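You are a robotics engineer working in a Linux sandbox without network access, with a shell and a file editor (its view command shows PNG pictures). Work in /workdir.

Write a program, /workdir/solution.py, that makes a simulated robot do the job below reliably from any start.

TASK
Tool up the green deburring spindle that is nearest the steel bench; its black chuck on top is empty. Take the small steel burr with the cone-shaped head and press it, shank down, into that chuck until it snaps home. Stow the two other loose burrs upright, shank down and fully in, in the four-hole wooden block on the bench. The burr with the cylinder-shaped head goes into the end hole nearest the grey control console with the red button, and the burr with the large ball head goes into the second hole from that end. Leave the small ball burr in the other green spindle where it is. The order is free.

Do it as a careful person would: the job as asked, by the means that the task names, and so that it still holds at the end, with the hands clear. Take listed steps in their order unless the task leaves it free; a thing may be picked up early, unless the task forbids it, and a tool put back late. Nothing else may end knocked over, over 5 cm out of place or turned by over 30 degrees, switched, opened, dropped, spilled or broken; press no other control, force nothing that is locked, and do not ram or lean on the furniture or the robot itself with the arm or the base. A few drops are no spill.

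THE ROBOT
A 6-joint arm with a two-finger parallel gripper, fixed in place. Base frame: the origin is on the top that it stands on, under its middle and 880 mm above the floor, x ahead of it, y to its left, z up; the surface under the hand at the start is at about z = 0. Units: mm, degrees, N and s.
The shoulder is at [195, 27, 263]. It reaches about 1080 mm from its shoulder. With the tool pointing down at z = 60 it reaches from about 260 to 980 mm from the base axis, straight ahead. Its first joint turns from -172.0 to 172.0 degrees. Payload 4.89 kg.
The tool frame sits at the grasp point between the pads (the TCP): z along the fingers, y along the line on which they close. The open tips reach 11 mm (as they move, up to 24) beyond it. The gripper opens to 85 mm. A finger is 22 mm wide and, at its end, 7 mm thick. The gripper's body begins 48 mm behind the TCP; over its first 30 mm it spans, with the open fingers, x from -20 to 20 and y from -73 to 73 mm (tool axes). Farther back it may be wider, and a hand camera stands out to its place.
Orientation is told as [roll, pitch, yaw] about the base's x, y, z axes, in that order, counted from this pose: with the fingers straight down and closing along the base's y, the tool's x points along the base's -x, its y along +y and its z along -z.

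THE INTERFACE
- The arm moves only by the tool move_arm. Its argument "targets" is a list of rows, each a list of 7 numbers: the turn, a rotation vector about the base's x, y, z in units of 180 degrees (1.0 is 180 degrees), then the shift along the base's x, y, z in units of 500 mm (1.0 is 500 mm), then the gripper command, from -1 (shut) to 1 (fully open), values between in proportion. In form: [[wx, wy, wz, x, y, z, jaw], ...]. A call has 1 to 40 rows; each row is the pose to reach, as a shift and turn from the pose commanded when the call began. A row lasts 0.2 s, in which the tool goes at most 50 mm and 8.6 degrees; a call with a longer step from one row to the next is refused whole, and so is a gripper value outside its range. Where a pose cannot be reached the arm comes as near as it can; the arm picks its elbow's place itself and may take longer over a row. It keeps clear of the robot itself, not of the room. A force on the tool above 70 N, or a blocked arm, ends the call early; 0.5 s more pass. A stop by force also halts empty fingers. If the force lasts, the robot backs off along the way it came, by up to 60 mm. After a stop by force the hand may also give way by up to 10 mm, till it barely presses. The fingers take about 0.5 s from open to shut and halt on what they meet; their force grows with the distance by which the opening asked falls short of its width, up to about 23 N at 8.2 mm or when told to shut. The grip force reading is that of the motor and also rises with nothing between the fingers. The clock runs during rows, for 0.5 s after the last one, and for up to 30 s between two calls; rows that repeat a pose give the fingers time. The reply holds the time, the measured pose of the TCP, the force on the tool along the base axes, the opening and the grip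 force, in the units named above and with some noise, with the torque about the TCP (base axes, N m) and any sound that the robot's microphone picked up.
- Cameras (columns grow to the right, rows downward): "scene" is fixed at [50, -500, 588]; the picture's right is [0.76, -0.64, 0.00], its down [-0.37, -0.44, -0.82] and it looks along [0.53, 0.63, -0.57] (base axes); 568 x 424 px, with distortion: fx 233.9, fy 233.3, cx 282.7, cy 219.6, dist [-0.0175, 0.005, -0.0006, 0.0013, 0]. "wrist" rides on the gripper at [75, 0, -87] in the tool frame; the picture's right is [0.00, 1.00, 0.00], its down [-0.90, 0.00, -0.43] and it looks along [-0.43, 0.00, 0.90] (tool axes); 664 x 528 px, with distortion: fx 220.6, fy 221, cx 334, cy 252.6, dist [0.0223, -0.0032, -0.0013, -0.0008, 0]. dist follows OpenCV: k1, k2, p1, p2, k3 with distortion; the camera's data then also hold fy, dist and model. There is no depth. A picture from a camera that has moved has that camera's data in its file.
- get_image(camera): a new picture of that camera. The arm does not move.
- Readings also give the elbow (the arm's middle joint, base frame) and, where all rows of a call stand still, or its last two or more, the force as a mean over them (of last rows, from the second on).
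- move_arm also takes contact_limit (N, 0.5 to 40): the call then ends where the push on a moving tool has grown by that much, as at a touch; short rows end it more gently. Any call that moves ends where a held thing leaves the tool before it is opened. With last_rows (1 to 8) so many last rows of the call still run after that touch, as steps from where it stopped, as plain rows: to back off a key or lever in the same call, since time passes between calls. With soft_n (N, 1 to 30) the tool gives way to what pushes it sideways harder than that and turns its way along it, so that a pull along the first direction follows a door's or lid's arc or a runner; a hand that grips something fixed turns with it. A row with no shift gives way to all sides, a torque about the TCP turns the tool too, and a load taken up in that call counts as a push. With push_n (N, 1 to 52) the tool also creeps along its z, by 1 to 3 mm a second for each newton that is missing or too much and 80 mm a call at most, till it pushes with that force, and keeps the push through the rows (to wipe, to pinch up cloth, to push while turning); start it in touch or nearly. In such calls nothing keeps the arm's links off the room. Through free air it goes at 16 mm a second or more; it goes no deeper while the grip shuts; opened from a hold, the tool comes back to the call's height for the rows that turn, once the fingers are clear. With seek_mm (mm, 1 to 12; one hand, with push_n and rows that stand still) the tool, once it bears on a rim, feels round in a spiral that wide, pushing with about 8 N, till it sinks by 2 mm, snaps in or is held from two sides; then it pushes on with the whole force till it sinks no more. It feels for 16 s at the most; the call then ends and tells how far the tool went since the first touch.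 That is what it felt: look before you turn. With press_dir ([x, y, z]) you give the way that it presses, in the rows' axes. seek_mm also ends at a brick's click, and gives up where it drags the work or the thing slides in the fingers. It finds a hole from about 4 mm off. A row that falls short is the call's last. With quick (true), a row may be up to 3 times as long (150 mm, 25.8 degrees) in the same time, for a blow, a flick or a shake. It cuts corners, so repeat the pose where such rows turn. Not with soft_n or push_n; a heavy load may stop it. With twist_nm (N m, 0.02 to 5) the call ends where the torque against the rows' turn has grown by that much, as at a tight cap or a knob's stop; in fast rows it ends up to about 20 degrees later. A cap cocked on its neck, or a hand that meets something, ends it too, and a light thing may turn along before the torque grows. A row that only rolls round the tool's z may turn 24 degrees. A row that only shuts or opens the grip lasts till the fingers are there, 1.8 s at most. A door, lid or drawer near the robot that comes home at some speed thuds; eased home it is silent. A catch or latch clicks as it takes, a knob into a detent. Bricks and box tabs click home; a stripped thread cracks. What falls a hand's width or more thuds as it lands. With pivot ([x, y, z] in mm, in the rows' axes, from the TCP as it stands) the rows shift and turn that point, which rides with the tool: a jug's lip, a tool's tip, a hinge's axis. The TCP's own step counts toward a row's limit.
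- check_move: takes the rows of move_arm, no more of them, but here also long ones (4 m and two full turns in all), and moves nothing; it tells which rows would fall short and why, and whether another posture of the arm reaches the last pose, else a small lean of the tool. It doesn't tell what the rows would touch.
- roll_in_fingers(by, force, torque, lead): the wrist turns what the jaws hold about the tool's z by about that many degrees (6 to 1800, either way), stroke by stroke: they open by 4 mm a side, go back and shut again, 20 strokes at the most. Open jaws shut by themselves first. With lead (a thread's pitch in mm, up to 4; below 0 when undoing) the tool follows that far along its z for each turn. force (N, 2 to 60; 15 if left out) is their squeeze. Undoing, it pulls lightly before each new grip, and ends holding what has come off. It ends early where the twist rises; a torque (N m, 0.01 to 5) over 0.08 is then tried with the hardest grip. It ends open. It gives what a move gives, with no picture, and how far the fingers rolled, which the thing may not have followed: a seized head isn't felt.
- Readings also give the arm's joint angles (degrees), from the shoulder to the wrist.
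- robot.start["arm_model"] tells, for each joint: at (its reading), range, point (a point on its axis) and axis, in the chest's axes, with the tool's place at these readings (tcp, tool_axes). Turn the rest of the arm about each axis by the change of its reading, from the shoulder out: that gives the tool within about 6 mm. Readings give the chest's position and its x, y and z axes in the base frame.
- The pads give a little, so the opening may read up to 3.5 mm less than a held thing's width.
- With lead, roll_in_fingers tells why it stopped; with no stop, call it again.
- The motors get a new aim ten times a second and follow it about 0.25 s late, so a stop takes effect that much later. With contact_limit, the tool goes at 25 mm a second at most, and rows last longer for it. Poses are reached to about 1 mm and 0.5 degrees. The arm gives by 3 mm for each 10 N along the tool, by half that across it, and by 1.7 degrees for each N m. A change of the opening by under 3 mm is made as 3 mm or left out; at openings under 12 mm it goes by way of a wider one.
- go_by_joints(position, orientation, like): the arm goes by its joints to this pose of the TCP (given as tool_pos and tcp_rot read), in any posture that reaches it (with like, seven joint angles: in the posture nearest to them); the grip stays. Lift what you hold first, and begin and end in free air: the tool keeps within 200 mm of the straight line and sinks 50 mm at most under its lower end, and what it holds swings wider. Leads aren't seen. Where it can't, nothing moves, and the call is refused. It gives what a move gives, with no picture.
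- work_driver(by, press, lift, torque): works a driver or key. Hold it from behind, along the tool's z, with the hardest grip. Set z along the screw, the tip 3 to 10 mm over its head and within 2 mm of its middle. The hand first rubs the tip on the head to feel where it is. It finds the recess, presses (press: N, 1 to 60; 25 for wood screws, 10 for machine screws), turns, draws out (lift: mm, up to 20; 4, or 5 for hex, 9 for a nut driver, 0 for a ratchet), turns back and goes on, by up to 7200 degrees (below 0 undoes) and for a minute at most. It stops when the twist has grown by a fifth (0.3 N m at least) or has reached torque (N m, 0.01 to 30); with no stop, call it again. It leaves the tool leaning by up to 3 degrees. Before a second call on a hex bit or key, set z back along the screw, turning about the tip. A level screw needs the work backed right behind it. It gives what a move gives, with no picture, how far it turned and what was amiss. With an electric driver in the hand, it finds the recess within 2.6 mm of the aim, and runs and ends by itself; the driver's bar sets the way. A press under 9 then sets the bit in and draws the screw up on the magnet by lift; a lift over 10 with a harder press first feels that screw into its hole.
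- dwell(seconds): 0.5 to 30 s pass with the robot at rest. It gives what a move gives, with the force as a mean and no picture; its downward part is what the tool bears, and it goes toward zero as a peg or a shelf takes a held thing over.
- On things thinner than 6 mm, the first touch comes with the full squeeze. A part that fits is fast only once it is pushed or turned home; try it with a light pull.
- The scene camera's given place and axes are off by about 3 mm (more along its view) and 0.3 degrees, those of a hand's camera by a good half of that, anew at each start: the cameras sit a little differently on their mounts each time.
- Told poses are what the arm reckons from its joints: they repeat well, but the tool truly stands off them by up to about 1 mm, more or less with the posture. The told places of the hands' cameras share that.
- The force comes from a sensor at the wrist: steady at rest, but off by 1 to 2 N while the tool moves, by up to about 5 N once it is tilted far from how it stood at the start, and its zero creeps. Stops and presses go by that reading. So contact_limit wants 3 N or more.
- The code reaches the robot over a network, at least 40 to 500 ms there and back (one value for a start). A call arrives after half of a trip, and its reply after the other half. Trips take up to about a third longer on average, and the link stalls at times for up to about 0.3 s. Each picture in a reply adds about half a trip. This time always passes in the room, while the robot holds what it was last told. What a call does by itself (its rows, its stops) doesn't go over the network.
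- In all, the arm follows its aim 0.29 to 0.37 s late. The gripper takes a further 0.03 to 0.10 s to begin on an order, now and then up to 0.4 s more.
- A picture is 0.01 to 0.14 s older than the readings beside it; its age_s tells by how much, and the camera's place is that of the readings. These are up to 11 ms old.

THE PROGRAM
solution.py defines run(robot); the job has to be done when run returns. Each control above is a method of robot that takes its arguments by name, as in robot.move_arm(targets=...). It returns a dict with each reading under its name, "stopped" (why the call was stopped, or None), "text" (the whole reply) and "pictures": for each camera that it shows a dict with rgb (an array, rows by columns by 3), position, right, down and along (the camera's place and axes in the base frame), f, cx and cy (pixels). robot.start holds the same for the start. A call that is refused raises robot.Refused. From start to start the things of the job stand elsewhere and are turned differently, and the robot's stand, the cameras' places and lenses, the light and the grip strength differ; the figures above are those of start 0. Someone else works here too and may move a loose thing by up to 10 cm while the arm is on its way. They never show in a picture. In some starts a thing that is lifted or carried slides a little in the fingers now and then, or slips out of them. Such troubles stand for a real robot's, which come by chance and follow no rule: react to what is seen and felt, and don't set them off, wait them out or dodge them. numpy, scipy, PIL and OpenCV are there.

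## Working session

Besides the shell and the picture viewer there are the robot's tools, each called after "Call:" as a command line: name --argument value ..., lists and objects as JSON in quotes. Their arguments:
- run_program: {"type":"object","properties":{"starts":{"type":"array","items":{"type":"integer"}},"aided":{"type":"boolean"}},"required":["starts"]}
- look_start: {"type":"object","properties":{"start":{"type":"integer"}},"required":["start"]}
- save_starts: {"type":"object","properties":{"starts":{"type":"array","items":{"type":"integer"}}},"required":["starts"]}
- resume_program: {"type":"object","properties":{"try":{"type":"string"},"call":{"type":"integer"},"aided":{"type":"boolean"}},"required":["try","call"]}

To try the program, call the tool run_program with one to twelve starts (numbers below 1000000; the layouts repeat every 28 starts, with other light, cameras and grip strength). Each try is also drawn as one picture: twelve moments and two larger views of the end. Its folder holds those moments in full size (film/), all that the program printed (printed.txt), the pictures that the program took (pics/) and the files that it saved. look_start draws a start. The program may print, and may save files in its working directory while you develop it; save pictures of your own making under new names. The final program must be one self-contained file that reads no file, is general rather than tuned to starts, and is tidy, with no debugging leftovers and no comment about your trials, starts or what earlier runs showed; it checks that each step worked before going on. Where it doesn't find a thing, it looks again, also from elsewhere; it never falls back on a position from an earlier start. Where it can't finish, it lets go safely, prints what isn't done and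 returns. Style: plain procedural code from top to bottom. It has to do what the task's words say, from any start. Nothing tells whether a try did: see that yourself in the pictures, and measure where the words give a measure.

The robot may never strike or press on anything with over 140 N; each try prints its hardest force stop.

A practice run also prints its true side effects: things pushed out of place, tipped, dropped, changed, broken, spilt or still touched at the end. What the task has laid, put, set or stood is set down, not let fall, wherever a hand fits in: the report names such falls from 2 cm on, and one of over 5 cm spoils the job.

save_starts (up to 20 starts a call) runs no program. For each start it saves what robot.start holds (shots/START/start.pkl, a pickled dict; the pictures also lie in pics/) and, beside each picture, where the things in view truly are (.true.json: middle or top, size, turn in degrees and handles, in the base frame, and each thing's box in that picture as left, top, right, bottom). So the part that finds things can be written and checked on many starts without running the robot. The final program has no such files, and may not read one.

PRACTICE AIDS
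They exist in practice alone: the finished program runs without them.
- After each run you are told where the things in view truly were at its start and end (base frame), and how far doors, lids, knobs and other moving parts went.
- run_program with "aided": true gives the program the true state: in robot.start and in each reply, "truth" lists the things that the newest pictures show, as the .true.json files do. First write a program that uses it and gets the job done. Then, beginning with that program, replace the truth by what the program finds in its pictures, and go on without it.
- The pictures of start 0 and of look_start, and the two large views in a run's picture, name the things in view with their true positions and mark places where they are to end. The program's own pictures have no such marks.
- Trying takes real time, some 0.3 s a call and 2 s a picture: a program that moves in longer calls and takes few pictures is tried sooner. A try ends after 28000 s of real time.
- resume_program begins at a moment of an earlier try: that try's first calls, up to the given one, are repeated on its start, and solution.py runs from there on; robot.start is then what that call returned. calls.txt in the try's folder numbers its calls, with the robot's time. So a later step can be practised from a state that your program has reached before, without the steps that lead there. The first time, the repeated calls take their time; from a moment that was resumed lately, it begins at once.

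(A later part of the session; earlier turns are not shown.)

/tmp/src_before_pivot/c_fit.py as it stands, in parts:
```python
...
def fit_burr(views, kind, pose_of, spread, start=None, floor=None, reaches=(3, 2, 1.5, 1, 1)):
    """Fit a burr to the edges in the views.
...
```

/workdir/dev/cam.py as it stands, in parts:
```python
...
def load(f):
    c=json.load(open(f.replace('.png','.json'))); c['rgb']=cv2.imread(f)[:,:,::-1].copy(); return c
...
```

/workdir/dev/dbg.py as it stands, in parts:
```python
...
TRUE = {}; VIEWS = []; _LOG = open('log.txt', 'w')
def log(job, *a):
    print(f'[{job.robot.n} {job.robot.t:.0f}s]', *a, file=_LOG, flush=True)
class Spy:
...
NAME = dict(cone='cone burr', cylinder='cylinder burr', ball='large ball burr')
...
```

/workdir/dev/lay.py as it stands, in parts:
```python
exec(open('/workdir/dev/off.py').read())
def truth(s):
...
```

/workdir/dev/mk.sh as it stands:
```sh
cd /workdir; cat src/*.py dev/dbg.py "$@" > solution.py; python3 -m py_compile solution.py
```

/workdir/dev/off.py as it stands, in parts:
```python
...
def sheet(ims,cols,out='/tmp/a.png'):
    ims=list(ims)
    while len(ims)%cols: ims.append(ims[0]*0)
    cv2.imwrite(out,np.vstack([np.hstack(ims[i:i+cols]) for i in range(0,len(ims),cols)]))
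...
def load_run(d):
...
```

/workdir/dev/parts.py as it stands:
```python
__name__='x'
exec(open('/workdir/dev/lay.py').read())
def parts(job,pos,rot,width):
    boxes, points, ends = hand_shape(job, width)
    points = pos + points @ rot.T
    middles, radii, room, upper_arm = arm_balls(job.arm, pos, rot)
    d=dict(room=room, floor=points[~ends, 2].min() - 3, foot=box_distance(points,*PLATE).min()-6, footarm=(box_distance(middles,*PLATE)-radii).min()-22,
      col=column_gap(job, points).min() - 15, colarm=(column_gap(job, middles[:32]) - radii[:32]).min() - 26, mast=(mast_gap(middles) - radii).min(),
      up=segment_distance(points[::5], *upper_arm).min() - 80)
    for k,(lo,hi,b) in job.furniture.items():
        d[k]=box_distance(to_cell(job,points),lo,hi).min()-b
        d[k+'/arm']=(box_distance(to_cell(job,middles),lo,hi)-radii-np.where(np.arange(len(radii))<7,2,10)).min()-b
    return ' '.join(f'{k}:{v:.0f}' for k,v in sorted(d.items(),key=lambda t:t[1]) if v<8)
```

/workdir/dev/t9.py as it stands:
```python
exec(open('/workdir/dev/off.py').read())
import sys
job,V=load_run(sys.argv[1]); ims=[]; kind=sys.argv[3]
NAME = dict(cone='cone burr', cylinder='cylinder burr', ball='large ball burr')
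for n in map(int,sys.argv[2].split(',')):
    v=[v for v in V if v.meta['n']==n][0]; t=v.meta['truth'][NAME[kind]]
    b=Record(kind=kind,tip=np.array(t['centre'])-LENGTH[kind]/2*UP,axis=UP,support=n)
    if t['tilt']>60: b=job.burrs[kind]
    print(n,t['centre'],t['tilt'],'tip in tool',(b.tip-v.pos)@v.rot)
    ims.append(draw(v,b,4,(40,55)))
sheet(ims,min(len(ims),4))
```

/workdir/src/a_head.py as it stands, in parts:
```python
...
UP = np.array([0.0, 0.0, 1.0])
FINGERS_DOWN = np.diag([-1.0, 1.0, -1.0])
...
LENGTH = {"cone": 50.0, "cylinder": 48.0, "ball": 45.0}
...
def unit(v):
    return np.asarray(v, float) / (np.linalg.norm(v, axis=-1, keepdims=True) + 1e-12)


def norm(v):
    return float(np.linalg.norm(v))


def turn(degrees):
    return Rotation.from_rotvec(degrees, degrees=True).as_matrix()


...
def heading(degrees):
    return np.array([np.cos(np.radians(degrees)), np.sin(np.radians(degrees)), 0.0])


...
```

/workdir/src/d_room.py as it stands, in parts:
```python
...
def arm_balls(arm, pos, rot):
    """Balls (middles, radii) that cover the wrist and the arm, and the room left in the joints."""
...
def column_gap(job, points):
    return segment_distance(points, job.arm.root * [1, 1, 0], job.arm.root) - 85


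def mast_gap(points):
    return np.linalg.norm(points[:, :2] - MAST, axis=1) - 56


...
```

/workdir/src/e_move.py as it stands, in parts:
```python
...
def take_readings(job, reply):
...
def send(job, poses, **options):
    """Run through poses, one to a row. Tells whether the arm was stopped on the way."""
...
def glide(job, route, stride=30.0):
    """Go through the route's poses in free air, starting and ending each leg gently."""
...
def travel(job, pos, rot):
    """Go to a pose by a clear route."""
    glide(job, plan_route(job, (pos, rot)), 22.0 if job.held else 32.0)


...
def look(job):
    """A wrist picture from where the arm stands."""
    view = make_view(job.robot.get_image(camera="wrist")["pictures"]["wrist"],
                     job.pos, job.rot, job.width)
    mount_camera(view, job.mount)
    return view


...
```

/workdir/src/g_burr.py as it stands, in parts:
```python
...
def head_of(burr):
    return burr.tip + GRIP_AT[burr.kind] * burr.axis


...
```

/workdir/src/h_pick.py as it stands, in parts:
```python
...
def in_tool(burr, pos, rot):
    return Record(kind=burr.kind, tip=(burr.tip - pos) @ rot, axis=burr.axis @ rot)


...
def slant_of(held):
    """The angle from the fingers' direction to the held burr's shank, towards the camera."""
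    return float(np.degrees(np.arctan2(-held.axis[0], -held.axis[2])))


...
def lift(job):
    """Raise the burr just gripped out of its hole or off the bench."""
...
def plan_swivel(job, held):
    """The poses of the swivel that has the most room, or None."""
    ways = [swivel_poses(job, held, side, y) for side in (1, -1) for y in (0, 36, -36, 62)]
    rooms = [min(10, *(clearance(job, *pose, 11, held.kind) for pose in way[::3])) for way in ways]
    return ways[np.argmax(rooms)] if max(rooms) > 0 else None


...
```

```bash
cd /workdir && grep gauge runs/034_start0/log.txt | head -24 | cut -c1-140 | tail -12; python3 dev/t9.py runs/034_start0 140,164,199,223 cylinder
cat > /tmp/p.py <<'E'
exec(open('/workdir/dev/parts.py').read())
def pose(p,r): return np.array(p,float), Rotation.from_euler('xyz',r,degrees=True).as_matrix()@FINGERS_DOWN
for d,L in (('034_start3',[((277,-210,101),(-1.3,-10.9,.1)),((261,-201,97),(-1.3,-10.9,.1)),((270,-211,85),(-1.3,-10.9,.1))]),('034_start6',[((103,387,342),(20.1,15.1,36)),((99,379,338),(20.1,15.1,36)),((100,377,381),(.1,7.1,29.2)),((106,380,422),(.1,7.1,29.2))])):
    job=Record(**pickle.load(open(f'/workdir/runs/{d}/job.pkl','rb')))
    for p,r in L:
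        P=pose(p,r); m,rad,room,up=arm_balls(job.arm,*P)
        print(p,parts(job,*P,10),'| elbow',m[31].round(),up[1].round(), 'mast',(mast_gap(m)-rad).min().round(), (mast_gap(m)-rad).argmin(), 'col',(column_gap(job,m[:32])-rad[:32]).min().round(),(column_gap(job,m[:32])-rad[:32]).argmin(), 'span', norm(m[20]-job.arm.root))
print(vars(job.arm))
E
python3 /tmp/p.py
```

```text
[169 320s]   gauge False tip [11.  -0.1 63.3] ax [-18.   0.] tilt 0.2 w 9.6 err [ 2.9 -4.4  1.4] 24
[172 326s]   gauge False tip [11.  -0.1 63.3] ax [-18.   0.] tilt 0.3 w 9.6 err [ 1.1 -6.   2.2] 23
[177 334s]   gauge False tip [10.4 -0.1 64.7] ax [-18.   0.] tilt 0.3 w 9.6 err [ 1.5 -6.7  0.6] 24
[180 338s]   gauge False tip [10.4 -0.1 64.7] ax [-18.   0.] tilt 0.1 w 9.6 err [-0.7 -6.8  0.5] 23
[185 347s]   gauge False tip [10.7 -0.1 64. ] ax [-18.   0.] tilt 0.1 w 9.6 err [-1.3 -7.   2.4] 22
[188 352s]   gauge True tip [ 7.6 -0.1 68. ] ax [-12.   0.] tilt 5.8 w 9.6 err [-4.7 -7.  -0.8] 21
[190 354s]   gauge True tip [ 7.4 -0.3 68. ] ax [-12.   0.] tilt 0.5 w 9.6 err [-4.4 -6.6 -2.1] 16
[195 363s]   gauge True tip [ 8.5 -0.2 66.2] ax [-12.   0.] tilt 0.4 w 9.6 err [-4.  -6.2 -0.1] 15
[199 370s]   gauge False tip [ 8.5 -0.2 66.2] ax [-12.   0.] tilt 0.4 w 9.6 err [-3.4 -5.9 -0.7] 17
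[201 372s]   gauge False tip [ 8.5 -0.2 66.2] ax [-12.   0.] tilt 0.5 w 9.6 err [-3.3 -5.  -0.8] 17
[203 373s]   gauge False tip [ 8.5 -0.2 66.2] ax [-12.   0.] tilt 0.4 w 9.6 err [-3.2 -5.   0.1] 17
[205 375s]   gauge False tip [ 8.5 -0.2 66.2] ax [-12.   0.] tilt 0.5 w 9.6 err [-3.2 -6.  -0.1] 17
140 [272.0, -372.0, 63.0] 26 tip in tool [15.86  0.02 61.73]
164 [270.0, -371.0, 64.0] 24 tip in tool [16.46 -0.64 62.78]
199 [273.0, -364.0, 42.0] 17 tip in tool [14.86 -0.68 64.22]
223 [270.0, -365.0, 41.0] 13 tip in tool [11.48 -0.49 64.66]
(277, -210, 101) colarm:-8 room:-7 | elbow [ 60.  40. 686.] [189.  62. 686.] mast 71.0 19 col 18.0 20 span 148.7159684109709
(261, -201, 97) colarm:-27 room:-26 | elbow [ 61.  59. 684.] [191.  73. 684.] mast 67.0 19 col -1.0 20 span 129.9587255138084
(270, -211, 85) colarm:-19 room:-18 | elbow [ 67.   3. 688.] [196.  21. 688.] mast 68.0 19 col 7.0 20 span 138.1642733517926
(103, 387, 342) mast:2 | elbow [-28. -87. 670.] [-125.    1.  670.] mast 2.0 31 col 237.0 25 span 409.08578710103416
(99, 379, 338) mast:-7 | elbow [-35. -93. 667.] [-131.   -4.  667.] mast -7.0 31 col 232.0 25 span 400.2431995573987
(100, 377, 381)  | elbow [ -3. -98. 672.] [-117.  -33.  672.] mast 11.0 31 col 264.0 27 span 459.6742060939939
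(106, 380, 422)  | elbow [ -3. -95. 672.] [-116.  -30.  672.] mast 13.0 31 col 279.0 28 span 495.61620497896615
{'root': array([ 60. ,  -0.1, 262.8]), 'upper': np.float64(425.0517229242184), 'fore': np.float64(392.00591471247685), 'shoulder_out': np.float64(138.04083), 'fore_out': np.float64(6.9826900000000105), 'wrist_out': np.float64(134.04027999999997), 'wrist': 100.03345444654883, 'tool': np.float64(242.11384999999996)}
```

View /tmp/a.png

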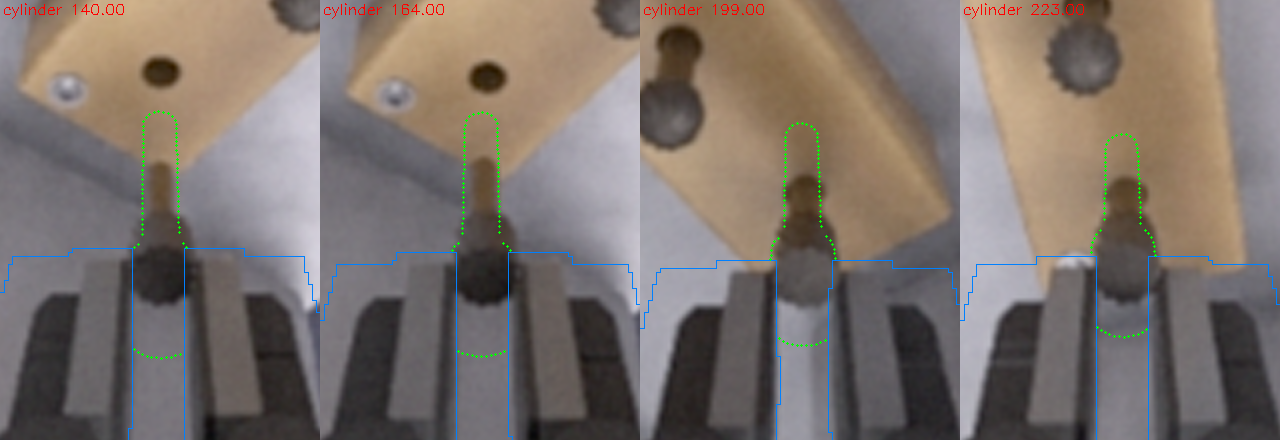

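```bash
cd /workdir && sed -n '/^\[1[5-9][0-9] /p;/^\[2[01][0-9] /p' runs/034_start3/log.txt | cut -c1-150 | head -30; sed -n '128,140p' runs/034_start0/calls.txt | cut -c1-200; cat > dev/n1.py <<'E'
def load_job(robot, d):
    job = Record(**_pickle.load(open(f'/workdir/runs/{d}/job.pkl', 'rb'))); job.robot = robot
    take_readings(job, robot.start); job.aim = job.pos, job.rot
    return job
def tell(job, tag, kind='cylinder'):
    TRUE.pop(NAME[kind], None); look(job); t = TRUE.get(NAME[kind])
    log(job, tag, job.force, job.width, t and ((np.array(t['centre']) - job.pos) @ job.rot).round(1), t and t['tilt'], 'lean', round(np.degrees(np.arcsin(job.rot[2, 0]))))
def run(robot):
    robot = Spy(robot); job = load_job(robot, '034_start0'); job.opening = 0
    b = job.burrs.pop('cylinder'); job.burrs = {}
    job.held = in_tool(b, job.pos, job.rot); job.held.tip[1] = job.held.axis[1] = 0
    log(job, job.held.tip + 24 * job.held.axis, job.held.axis)
    tell(job, 'gripped'); lift(job); tell(job, 'lifted')
    poses = plan_swivel(job, job.held); travel(job, *poses[0]); tell(job, 'ready')
    for i in range(1, 26, 3):
        send(job, poses[i:i + 3] if i < 25 else poses[25:26], contact_limit=18); tell(job, i)
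    glide(job, [(job.aim[0] + poses[-1][0] - poses[-2][0], job.aim[1])], 8.0); tell(job, 'end')
E
sh dev/mk.sh dev/n1.py
```

```text
[153 284s]  inspect cone -0.4 0.9
[153 284s] move cylinder (array([359.8, -15. ,   0. ,  24. ,   8.9,  -0.2]), array([  0., -54.,  28.]))
[166 311s]  grasp cylinder True 9.9
[170 324s]  straighten [-0.3   0.   -0.95] [-33.   0.  11.] 9.6
[172 332s]   gauge True tip [-7.3 -0.2 61.1] ax [1. 0.] tilt 18.7 w 9.6 err [ 1.  -5.1  0. ] 4
[174 335s]   gauge True tip [-5.5 -0.2 61.2] ax [-1.  0.] tilt 1.4 w 9.6 err [ 0.3 -2.9 -0.6] 15
[176 337s]   gauge True tip [-5.6 -0.4 61.2] ax [-0.  0.] tilt 0.3 w 9.6 err [ 0.1 -3.4 -0.7] 14
[176 337s]   hover [0. 0. 0.] yaw -80
[179 344s]   touch True [-5.1 -0.4 60.3]
[181 345s]   gauge True tip [-4.6 -0.3 60.3] ax [-0.  0.] tilt 0.4 w 9.6 err [ 0.2 -2.3  0.1] 14
[181 345s]   hover [0. 0. 0.] yaw -80
[184 351s]   lower_straight [-0.2  0.6 -0.2]
[204 383s]   tilt_in [-0.   0.3 -0.5]
[205 384s]   sink [ 0.1  0.4 -0.5]
[206 386s] insert RAISED the cylinder burr did not go into its hole
[208 394s]   gauge True tip [ 2.7  0.6 59.5] ax [-11.  -1.] tilt 11.2 w 9.6 err [-0.5 -0.3  0.2] 13
[210 396s]   gauge True tip [ 2.5  0.3 59.5] ax [-11.  -1.] tilt 0.6 w 9.6 err [-0.4 -0.2 -0.1] 3
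[210 396s]   hover [-0.03 -0.11  0.  ] yaw -0
[211 398s] GLIDE [(array([ 277., -210.,  101.]), array([  0., -11.])), (array([ 261., -201.,   97.]), array([  0., -11.])), (array([ 278., -210.,  101
[211 398s] touch_rim RAISED the arm did not reach its goal
[211 398s] insert RAISED the arm did not reach its goal
[216 421s]  put aside
[216 421s]   sight []
128 239.8 s move_arm
129 239.8 s get_image
130 241.7 s move_arm
131 243.0 s move_arm
132 244.2 s move_arm
133 245.9 s move_arm
134 248.0 s move_arm
135 251.6 s move_arm
136 257.7 s move_arm
137 259.2 s move_arm
138 268.6 s move_arm
139 271.1 s move_arm
140 271.2 s get_image
```

Call:
resume_program --try "034_start0" --call 133 --aided true

```text
start 0: the program ran to its end; ended at 266 s after 25 calls; force stops 0; side effects: burr drum is still touched; picture: runs/035_start0/film.png
truly, at the start (base frame, mm): near spindle chuck middle [428.0, -44.0, 273.0], turned to 0.0 degrees (shut 0.0, open 360.0); cylinder burr middle [189.0, -300.0, 4.0], turned -90.0 degrees; fourth burr hole top [270.0, -369.0, 8.0], turned -90.0 degrees; large ball burr middle [178.0, -267.0, 23.0], turned 109.0 degrees; third burr hole top [270.0, -333.0, 8.0], turned -90.0 degrees; near spindle switch middle [219.0, -465.0, 110.0], turned to 0.0 degrees (shut 0.0, open 80.0); far spindle switch middle [219.0, -540.0, 110.0], turned to 0.0 degrees (shut 0.0, open 80.0); near brush switch middle [219.0, -615.0, 110.0], turned to 0.0 degrees (shut 0.0, open 80.0); console emergency stop button middle [300.0, -750.0, 250.0], slid to 0.0 (shut 0.0, open 6.0); cone burr middle [270.0, -261.0, 33.0], turned -90.0 degrees; far brush switch middle [219.0, -690.0, 110.0], turned to 0.0 degrees (shut 0.0, open 80.0); near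 spindle nose middle [428.0, -44.0, 204.0], turned to 0.0 degrees (shut -4.0, open 4.0)
truly, at the end (base frame, mm): near spindle chuck middle [428.0, -45.0, 273.0], turned to 0.6 degrees (shut 0.0, open 360.0); cylinder burr middle [233.0, -316.0, 28.0], turned -111.0 degrees; fourth burr hole top [270.0, -369.0, 8.0], turned -90.0 degrees; large ball burr middle [270.0, -333.0, 31.0], turned -139.0 degrees; third burr hole top [270.0, -333.0, 8.0], turned -90.0 degrees; near spindle switch middle [219.0, -465.0, 110.0], turned to 0.0 degrees (shut 0.0, open 80.0); near spindle nose middle [428.0, -45.0, 204.0], turned to 0.0 degrees (shut -4.0, open 4.0); green parts tray middle [40.0, -625.0, 20.0], turned -91.0 degrees; cone burr middle [428.0, -45.0, 289.0], turned 173.0 degrees
truly, parts that move: near spindle chuck turns from 0 (shut) to 360 (open) degrees: 0 at the start, 0 to 0.6 on the way, 0.6 at the end; near spindle switch turns from 0 (shut) to 80 (open) degrees: 0 at the start, 0 to 0 on the way, 0 at the end; far spindle switch turns from 0 (shut) to 80 (open) degrees: 0 at the start, 0 to 0 on the way, 0 at the end; near brush switch turns from 0 (shut) to 80 (open) degrees: 0 at the start, 0 to 0 on the way, 0 at the end; console emergency stop button slides from 0 (shut) to 6 (open) mm: 0 at the start, 0 to 0 on the way, 0 at the end; far brush switch turns from 0 (shut) to 80 (open) degrees: 0 at the start, 0 to 0 on the way, 0 at the end; near spindle nose turns from -4 (shut) to 4 (open) degrees: 0 at the start, -0.1 to 0.2 on the way, 0 at the end; far spindle chuck turns from 0 (shut) to 360 (open) degrees: 0 at the start, 0 to 0 on the way, 0 at the end
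```

```bash
cd /workdir && cat runs/035_start0/log.txt; python3 - <<'E'
import cv2,glob,numpy as np,os
fs=sorted(glob.glob('/workdir/runs/035_start0/pics/*wrist.png'),key=lambda f:int(os.path.basename(f).split('_')[0]))[-13:]
ims=[cv2.resize(cv2.imread(f)[200:360,284:384],None,fx=2,fy=2,interpolation=cv2.INTER_CUBIC) for f in fs]
ims.append(ims[0]*0)
cv2.imwrite('/tmp/a.png',np.vstack([np.hstack(ims[:7]),np.hstack(ims[7:])]))
E
```

```text
[0 246s] [16.8   0.   21.69] [-1.    0.   -0.06]
[1 246s] gripped [ 0.3 -0.3  0.6] 9.9 [16.  -0.2 21.4] 87 lean 0
[3 248s] lifted [-0.5 -0.5  0.1] 9.6 [16.2 -0.7 33.1] 67 lean 0
[5 252s] ready [-0.1 -1.6  1. ] 9.6 [16.1  0.6 31.1] 28 lean -42
[7 254s] 1 [-0.3 -1.   0.4] 9.6 [16.6  0.  31.8] 30 lean -40
[9 255s] 4 [ 0.  -1.7  0.1] 9.6 [15.9  0.4 32. ] 33 lean -37
[11 256s] 7 [-0.5 -0.9  0.6] 9.6 [15.3 -0.4 34. ] 31 lean -34
[13 258s] 10 [-0.4 -1.4  0.8] 9.6 [13.1  0.5 37. ] 25 lean -31
[15 259s] 13 [-0.4 -1.5  0.2] 9.6 [10.5  0.5 40.3] 19 lean -28
[17 261s] 16 [-0.5 -1.6  0.6] 9.6 [ 8.1  0.6 41.2] 13 lean -25
[19 262s] 19 [-0.5 -0.5  0.6] 9.6 [ 5.3  0.9 42.9] 10 lean -22
[21 264s] 22 [-0.6 -1.1  0.3] 9.6 [ 4.3  0.1 44. ] 10 lean -19
[23 264s] 25 [-1.  -1.3  0.4] 9.6 [ 4.   0.4 44. ] 10 lean -18
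[25 266s] end [ 0.1 -0.5  0.7] 9.6 [ 4.   0.2 44. ] 10 lean -18
```

View /tmp/a.png

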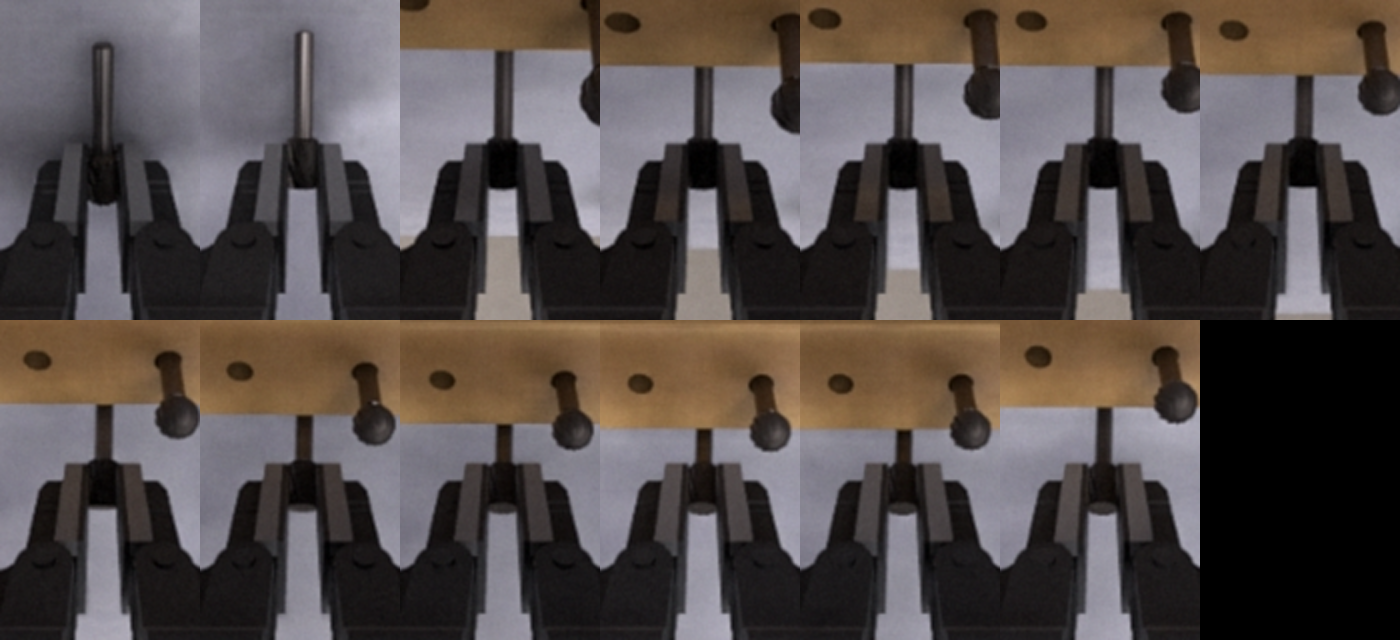

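```bash
cd /workdir && cat > dev/t11.py <<'E'
exec(open('/workdir/dev/off.py').read())
import sys
ims=[]
for spec in sys.argv[1:]:
    d,ns=spec.split(':'); job,V=load_run('/workdir/runs/'+d)
    for n in map(int,ns.split(',')):
        v=[v for v in V if v.meta['n']==n][0]
        im=cv2.resize((255*(v.rgb[215:335,299:369,::-1]/255.)**.6).astype(np.uint8),None,fx=4,fy=4,interpolation=cv2.INTER_CUBIC)
        cv2.putText(im,f'{d[-2:]} {n}',(2,14),0,.5,(0,0,255)); ims.append(im)
sheet(ims,min(len(ims),5))
E
python3 dev/t11.py 034_start3:172,174,181,208,210 034_start0:140,188,195 034_start4:136 034_start6:347
```

```text
Traceback (most recent call last):
  File "/workdir/dev/t11.py", line 7, in <module>
    v=[v for v in V if v.meta['n']==n][0]
      ~~~~~~~~~~~~~~~~~~~~~~~~~~~~~~~~^^^
IndexError: list index out of range
```

View /tmp/a.png

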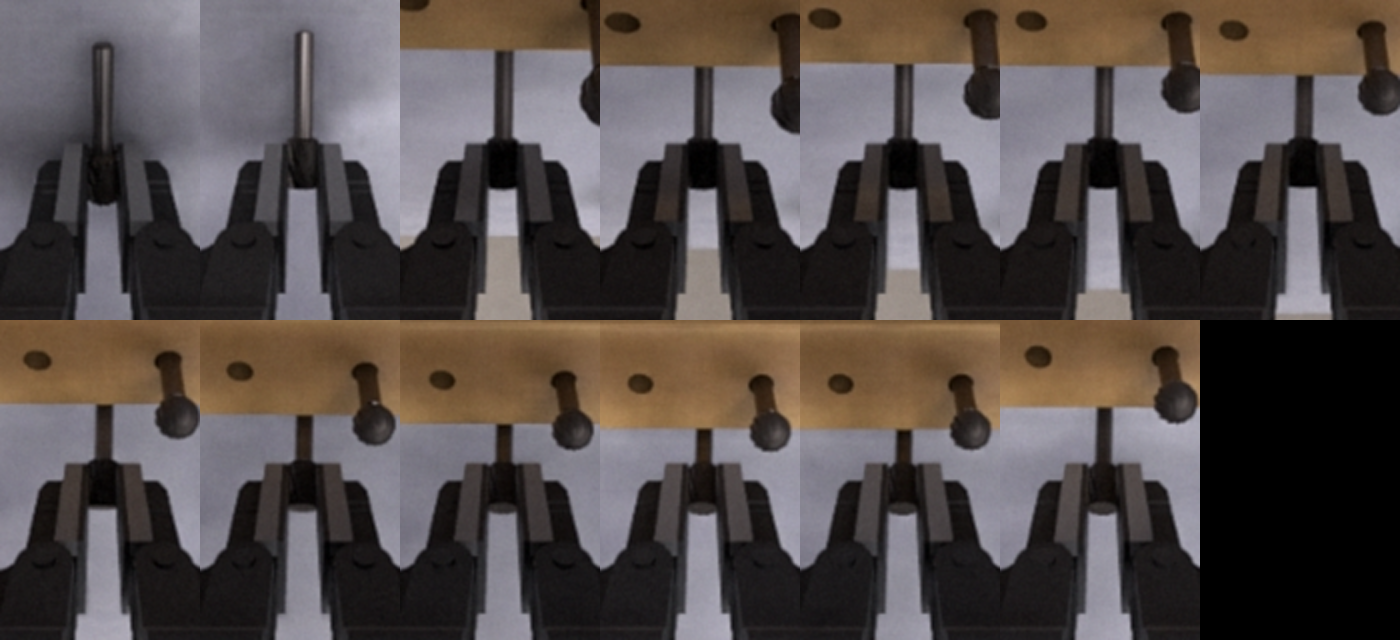

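```bash
cd /workdir && sed -i "s/v=\[v for v in V if v.meta\['n'\]==n\]\[0\]/v=min(V,key=lambda v:abs(v.meta['n']-n))/" dev/t11.py && python3 dev/t11.py 034_start3:172,174,181,208,210 034_start0:140,188,195 034_start4:136 034_start6:347; ls runs/*/views.pkl | tr '\n' ' '
```

```text
runs/010_start0/views.pkl runs/010_start1/views.pkl runs/010_start4/views.pkl runs/011_start1/views.pkl runs/011_start16/views.pkl runs/011_start21/views.pkl runs/011_start23/views.pkl runs/011_start27/views.pkl runs/011_start7/views.pkl runs/012_start0/views.pkl runs/013_start0/views.pkl runs/014_start0/views.pkl runs/015_start0/views.pkl runs/016_start0/views.pkl runs/017_start0/views.pkl runs/018_start0/views.pkl runs/019_start0/views.pkl runs/020_start0/views.pkl runs/021_start0/views.pkl runs/022_start0/views.pkl runs/023_start0/views.pkl runs/024_start0/views.pkl runs/025_start0/views.pkl runs/026_start0/views.pkl runs/027_start0/views.pkl runs/027_start1/views.pkl runs/027_start4/views.pkl runs/029_start0/views.pkl runs/029_start1/views.pkl runs/029_start23/views.pkl runs/029_start3/views.pkl runs/029_start6/views.pkl runs/030_start23/views.pkl runs/030_start3/views.pkl runs/030_start6/views.pkl runs/032_start4/views.pkl runs/034_start0/views.pkl runs/034_start3/views.pkl runs/034_start4/views.pkl runs/034_start6/views.pkl runs/035_start0/views.pkl 
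```

View /tmp/a.png

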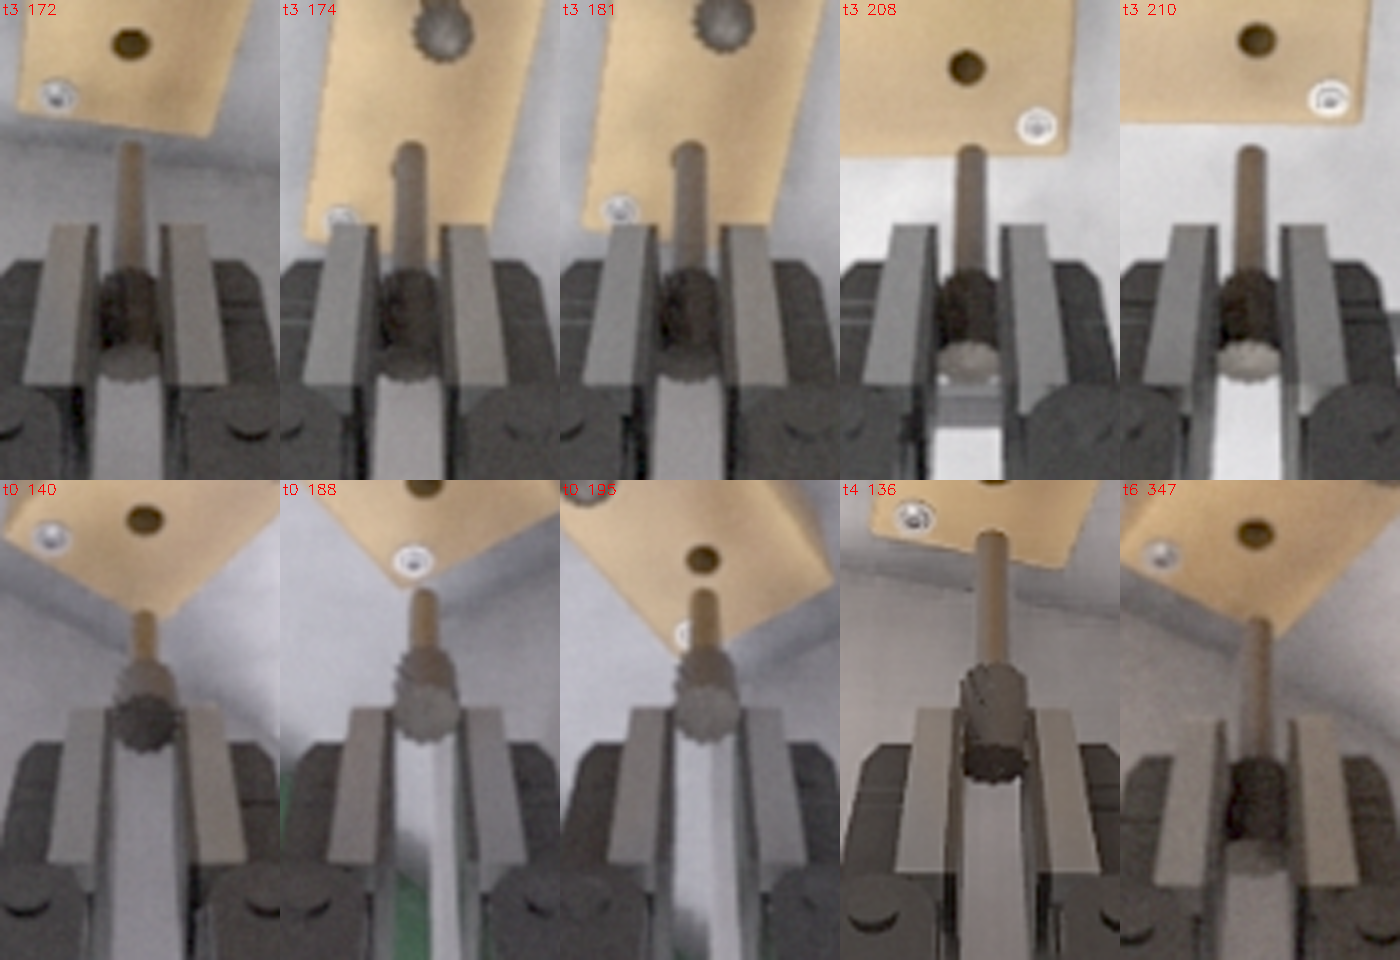

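```bash
cd /workdir && cat > dev/gset.py <<'E'
# test set of held-burr views with reference poses
exec(open('/workdir/dev/off.py').read())
import sys
NAME = dict(cone='cone burr', cylinder='cylinder burr', ball='large ball burr')
out=[]
for d in sorted(glob.glob('/workdir/runs/*/views.pkl')):
    d=os.path.dirname(d)
    if int(os.path.basename(d)[:3])<27 or '035' in d or '032' in d: continue
    job,V=load_run(d); last={}
    for v in V:
        if not 6<v.width<13: continue
        for kind,name in NAME.items():
            t=v.meta['truth'].get(name)
            if not t: continue
            c=(np.array(t['centre'])-v.pos)@v.rot
            if abs(c[1])>8 or abs(c[0])>30 or not 15<c[2]<55: continue
            tilt=t['tilt']; fits=[]
            for az in (range(0,360,30) if tilt>1 else (0,)):
                ax=turn(tilt*heading(az))@UP
                def pose_of(n,ax=ax):
                    a=unit(ax+np.radians(n[3])*v.rot[:,0]+np.radians(n[4])*v.rot[:,1]); return np.array(t['centre'])+n[:3]-LENGTH[kind]/2*a,a
                floor=None
                for top in (28,281.6):
                    if top-22<t['centre'][2]-LENGTH[kind]/2<top: floor=top+1
                f=fit_burr([v],kind,pose_of,(.7,.7,.7,1,1),floor=floor); fits.append(f)
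            f=max(fits,key=lambda f:f.support); h=in_tool(f,v.pos,v.rot)
            out.append(Record(tag=f"{os.path.basename(d)}:{v.meta['n']}",view=v,ref=h,floor=f.floor,support=f.support,tilt=tilt))
pickle.dump(out,open('/tmp/gset.pkl','wb'))
import collections
print(len(out),collections.Counter((r.ref.kind,r.floor is None) for r in out))
for r in out:
    if r.floor is None: print(r.tag,r.ref.kind[:3],head_of(r.ref).round(0),round(slant_of(r.ref)),round(np.degrees(r.ref.axis[1])),f'{r.support:.2f}',end=' | ')
E
python3 dev/gset.py | sed 's/_start//g; s/  */ /g'
```

```text
244 Counter({('cylinder', True): 91, ('cone', True): 77, ('cylinder', False): 38, ('cone', False): 16, ('ball', True): 14, ('ball', False): 8})
0270:36 con [-1. -0. 15.] 1 0 0.90 | 0270:38 con [ 0. -0. 15.] 0 0 0.92 | 0270:68 con [ 0. -0. 14.] -5 3 0.89 | 0270:70 con [ 0. 0. 14.] -5 3 0.91 | 0270:98 con [-0. -0. 14.] -4 5 0.82 | 0270:100 con [ 0. -0. 14.] -4 5 0.87 | 0270:150 con [ 0. -0. 13.] -8 7 0.86 | 0270:152 con [ 0. 0. 14.] -8 7 0.88 | 0271:50 con [-0. 0. 15.] -12 0 0.74 | 0271:52 con [-0. 0. 14.] -13 1 0.79 | 0271:118 bal [ 0. 1. 15.] -13 1 0.75 | 0274:42 con [-0. -0. 15.] 0 1 0.88 | 0274:71 con [-0. 0. 14.] -4 1 0.80 | 0274:73 con [-0. 0. 14.] -4 1 0.80 | 0290:36 con [-0. -0. 15.] 0 0 0.94 | 0290:38 con [-0. -0. 15.] 0 0 0.93 | 0290:69 con [-0. 0. 14.] -4 2 0.91 | 0290:71 con [ 0. 0. 14.] -5 2 0.92 | 0291:50 con [-0. 0. 14.] 0 0 0.81 | 0291:84 con [-0. 0. 14.] -4 0 0.79 | 0291:86 con [-0. -0. 14.] -5 0 0.82 | 0291:171 cyl [ 9. -0. 20.] -47 -2 0.65 | 0291:173 cyl [10. 0. 20.] -48 -1 0.69 | 0291:180 cyl [10. -0. 20.] -48 -2 0.55 | 0291:183 cyl [10. 0. 20.] -48 -1 0.69 | 0291:217 cyl [10. -0. 19.] -46 -1 0.68 | 0291:219 cyl [10. 0. 19.] -45 -5 0.60 | 0291:228 cyl [10. 0. 19.] -47 0 0.52 | 0291:250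 cyl [10. 0. 19.] -48 0 0.45 | 0291:259 cyl [10. 0. 19.] -47 -3 0.52 | 0291:261 cyl [10. 0. 19.] -46 -4 0.56 | 0291:312 cyl [ 8. -0. 21.] -47 -1 0.67 | 0291:337 bal [-0. 0. 15.] -1 0 0.79 | 0296:38 cyl [ 9. 0. 19.] -46 0 0.81 | 0296:44 cyl [ 9. 0. 19.] -47 0 0.71 | 0296:47 cyl [ 9. 0. 19.] -46 0 0.79 | 0296:50 cyl [ 9. 0. 19.] -46 -1 0.71 | 0296:53 cyl [ 9. 0. 19.] -46 -1 0.80 | 0296:56 cyl [ 9. 0. 19.] -46 -1 0.75 | 0296:60 cyl [ 9. 1. 20.] -46 0 0.81 | 0296:62 cyl [ 9. 0. 20.] -47 0 0.70 | 0296:68 cyl [ 9. 0. 19.] -48 0 0.52 | 0296:71 cyl [ 9. 0. 19.] -46 -1 0.73 | 0296:74 cyl [ 9. 0. 19.] -42 0 0.71 | 0296:77 cyl [ 9. 0. 19.] -47 0 0.75 | 0296:80 cyl [ 9. -0. 20.] -47 0 0.70 | 0296:84 cyl [ 9. -0. 20.] -47 0 0.52 | 0296:86 cyl [10. 0. 20.] -48 1 0.48 | 0296:92 cyl [ 9. 1. 19.] -47 0 0.61 | 0296:98 cyl [10. -0. 19.] -49 -1 0.34 | 0296:101 cyl [ 6. -9. 18.] -32 -28 0.29 | 0296:105 cyl [ 9. -0. 20.] -44 -1 0.82 | 0296:107 cyl [ 9. 0. 21.] -45 0 0.77 | 0296:109 cyl [ 9. 0. 20.] -45 0 0.61 | 0296:139 cyl [ 9. 0. 20.] -43 -1 0.73 | 0296:167 cyl [ 9. 0. 19.] -42 -1 0.84 | 0296:169 cyl [ 9. -0. 20.] -41 4 0.71 | 0296:202 cyl [10. 0. 19.] -39 2 0.75 | 0296:227 cyl [ 9. 0. 19.] -38 -3 0.89 | 0296:231 cyl [ 9. 0. 19.] -38 -3 0.85 | 0296:234 cyl [10. 0. 20.] -41 -1 0.64 | 0296:237 cyl [ 9. 0. 20.] -38 -3 0.86 | 0296:242 cyl [ 9. -0. 20.] -39 1 0.83 | 0296:309 bal [ 0. 1. 14.] -13 1 0.86 | 0303:35 con [-0. -0. 16.] 0 -1 0.88 | 0303:37 con [-0. -0. 15.] 0 -1 0.90 | 0303:42 con [-0. -0. 15.] 0 -1 0.91 | 0303:71 con [-0. -0. 15.] -5 -1 0.87 | 0303:73 con [-0. -0. 15.] -5 -1 0.91 | 0303:78 con [-0. -0. 15.] -5 -1 0.90 | 0306:42 cyl [10. 0. 18.] -42 0 0.83 | 0306:47 cyl [10. 1. 19.] -42 0 0.86 | 0306:49 cyl [11. -0. 18.] -41 4 0.69 | 0306:56 cyl [10. -0. 18.] -42 -1 0.70 | 0306:61 cyl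 [10. 0. 19.] -42 0 0.77 | 0306:130 bal [-0. 0. 15.] -13 0 0.84 | 0306:135 bal [ 0. 0. 14.] -13 -1 0.84 | 0340:36 bal [ 1. 1. 15.] -12 1 0.79 | 0340:41 bal [ 0. 0. 14.] -13 1 0.85 | 0340:65 con [-0. -0. 17.] -8 15 0.90 | 0340:67 con [-0. 1. 17.] -8 15 0.83 | 0340:72 con [ 0. 0. 16.] -8 15 0.90 | 0340:140 cyl [11. 1. 23.] -8 3 0.41 | 0340:145 cyl [11. 1. 24.] -8 3 0.42 | 0340:148 cyl [10. 1. 23.] -7 6 0.31 | 0340:153 cyl [10. -1. 23.] -8 -7 0.27 | 0340:156 cyl [10. -1. 24.] -9 -4 0.40 | 0340:161 cyl [11. -1. 23.] -9 -4 0.33 | 0340:164 cyl [11. 0. 24.] -7 2 0.59 | 0340:169 cyl [11. 0. 24.] -7 2 0.53 | 0340:172 cyl [11. 1. 25.] -4 5 0.34 | 0340:177 cyl [11. 1. 24.] -5 5 0.31 | 0340:180 cyl [11. -0. 25.] -5 -3 0.49 | 0340:185 cyl [12. -0. 25.] -4 -2 0.50 | 0340:188 cyl [12. 0. 25.] -4 0 0.86 | 0340:190 cyl [11. -0. 25.] -4 0 0.89 | 0340:195 cyl [12. -0. 25.] -4 0 0.88 | 0340:211 cyl [11. -0. 26.] -6 0 0.75 | 0340:213 cyl [11. -0. 26.] -6 0 0.87 | 0340:218 cyl [12. -0. 25.] -6 0 0.85 | 0340:235 cyl [11. 0. 26.] -6 0 0.88 | 0340:240 cyl [11. 1. 27.] -6 0 0.86 | 0340:242 cyl [12. 1. 27.] -6 0 0.86 | 0340:261 cyl [12. 1. 27.] -6 1 0.84 | 0340:263 cyl [11. -0. 27.] -6 1 0.87 | 0340:268 cyl [11. 0. 27.] -6 0 0.85 | 0340:285 cyl [11. 0. 27.] -8 0 0.88 | 0340:287 cyl [11. 0. 27.] -8 0 0.84 | 0340:289 cyl [11. 0. 27.] -8 0 0.84 | 0340:294 cyl [12. -0. 27.] -8 0 0.84 | 0340:296 cyl [11. 0. 27.] -8 0 0.81 | 0340:316 cyl [ 1. 0. 14.] 14 0 0.81 | 0340:321 cyl [ 0. 0. 14.] 14 0 0.79 | 0343:36 bal [-1. -0. 14.] -13 0 0.86 | 0343:41 bal [-1. -0. 14.] -13 0 0.88 | 0343:65 con [-0. -0. 15.] 0 1 0.89 | 0343:70 con [-0. -0. 14.] 0 0 0.88 | 0343:97 con [-0. -0. 15.] -5 2 0.87 | 0343:99 con [-0. -0. 14.] -5 1 0.86 | 0343:104 con [-0. -0. 14.] -5 1 0.89 | 0343:172 cyl [-5. 0. 20.] 13 1 0.65 | 0343:174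 cyl [-6. -0. 22.] 13 -1 0.74 | 0343:176 cyl [-6. -1. 21.] 13 -1 0.76 | 0343:181 cyl [-5. -0. 21.] 13 0 0.79 | 0343:208 cyl [-6. -0. 21.] 12 -1 0.83 | 0343:210 cyl [-6. -0. 21.] 12 -1 0.78 | 0343:241 cyl [ 2. -1. 13.] 14 -1 0.82 | 0343:246 cyl [ 1. -0. 14.] 16 -1 0.75 | 0343:248 cyl [ 1. -0. 13.] 15 -1 0.79 | 0344:37 bal [ 0. 0. 14.] 14 0 0.90 | 0344:42 bal [ 0. 0. 13.] 15 0 0.88 | 0344:69 con [-1. 0. 14.] 1 0 0.80 | 0344:74 con [ 0. -0. 14.] 0 -1 0.86 | 0344:137 cyl [ 8. 0. 21.] 19 1 0.71 | 0344:142 cyl [ 8. 1. 21.] 19 1 0.72 | 0346:79 bal [-0. 0. 19.] 17 1 0.92 | 0346:81 bal [-0. 0. 18.] 18 1 0.94 | 0346:86 bal [-0. 0. 19.] 18 1 0.95 | 0346:111 con [-1. 0. 14.] -12 1 0.95 | 0346:113 con [-1. 0. 14.] -12 1 0.94 | 0346:118 con [-0. 0. 14.] -12 1 0.93 | 0346:125 con [-1. 0. 15.] -12 2 0.56 | 0346:127 con [-1. 0. 15.] -12 1 0.76 | 0346:129 con [-1. -0. 15.] -12 1 0.62 | 0346:131 con [-1. 1. 15.] -11 1 0.67 | 0346:136 con [-1. 1. 15.] -12 1 0.73 | 0346:138 con [-1. 0. 14.] -13 0 0.55 | 0346:140 con [-0. -0. 14.] -14 4 0.63 | 0346:142 con [-0. 1. 14.] -10 -1 0.60 | 0346:167 con [-1. 0. 14.] -12 2 0.70 | 0346:169 con [-0. 0. 14.] -12 2 0.91 | 0346:174 con [-0. 0. 14.] -12 2 0.91 | 0346:180 con [-1. -0. 15.] -11 3 0.68 | 0346:182 con [-0. -0. 15.] -8 6 0.70 | 0346:184 con [-0. 0. 14.] -12 1 0.73 | 0346:186 con [-1. -0. 14.] -13 1 0.65 | 0346:191 con [ 0. 0. 14.] -14 5 0.67 | 0346:193 con [-0. 1. 14.] -12 1 0.69 | 0346:195 con [ 0. 0. 14.] -14 5 0.66 | 0346:197 con [ 0. -0. 14.] -11 4 0.67 | 0346:224 con [-1. 1. 14.] -10 8 0.90 | 0346:226 con [-0. 1. 13.] -11 9 0.89 | 0346:231 con [-0. 1. 14.] -10 9 0.86 | 0346:272 con [-0. -0. 14.] -20 10 0.60 | 0346:274 con [-1. 2. 14.] -21 17 0.71 | 0346:276 con [-0. 2. 14.] -17 20 0.69 | 0346:281 con [-1. 1. 14.] -15 20 0.69 | 0346:305 con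 [-0. 1. 15.] -14 15 0.64 | 0346:307 con [-1. 2. 14.] -20 25 0.74 | 0346:309 con [-1. 2. 14.] -20 25 0.70 | 0346:311 con [ 0. 0. 14.] -16 12 0.70 | 0346:347 cyl [-2. -0. 18.] 16 0 0.71 | 0346:349 cyl [-1. 0. 17.] 15 0 0.78 | 0346:354 cyl [-2. -0. 17.] 15 0 0.75 | 0346:384 con [ 0. -1. 18.] 17 -6 0.88 | 0346:386 con [ 1. -0. 18.] 16 -6 0.93 | 0346:388 con [ 0. -0. 18.] 16 -6 0.91 | 0346:393 con [ 0. -0. 18.] 17 -6 0.91 | 0346:420 con [ 1. -1. 18.] 17 -13 0.79 | 0346:422 con [ 1. -1. 18.] 18 -14 0.90 | 0346:424 con [ 1. -1. 18.] 18 -14 0.92 | 0346:429 con [ 1. -1. 18.] 18 -14 0.89 | 
```

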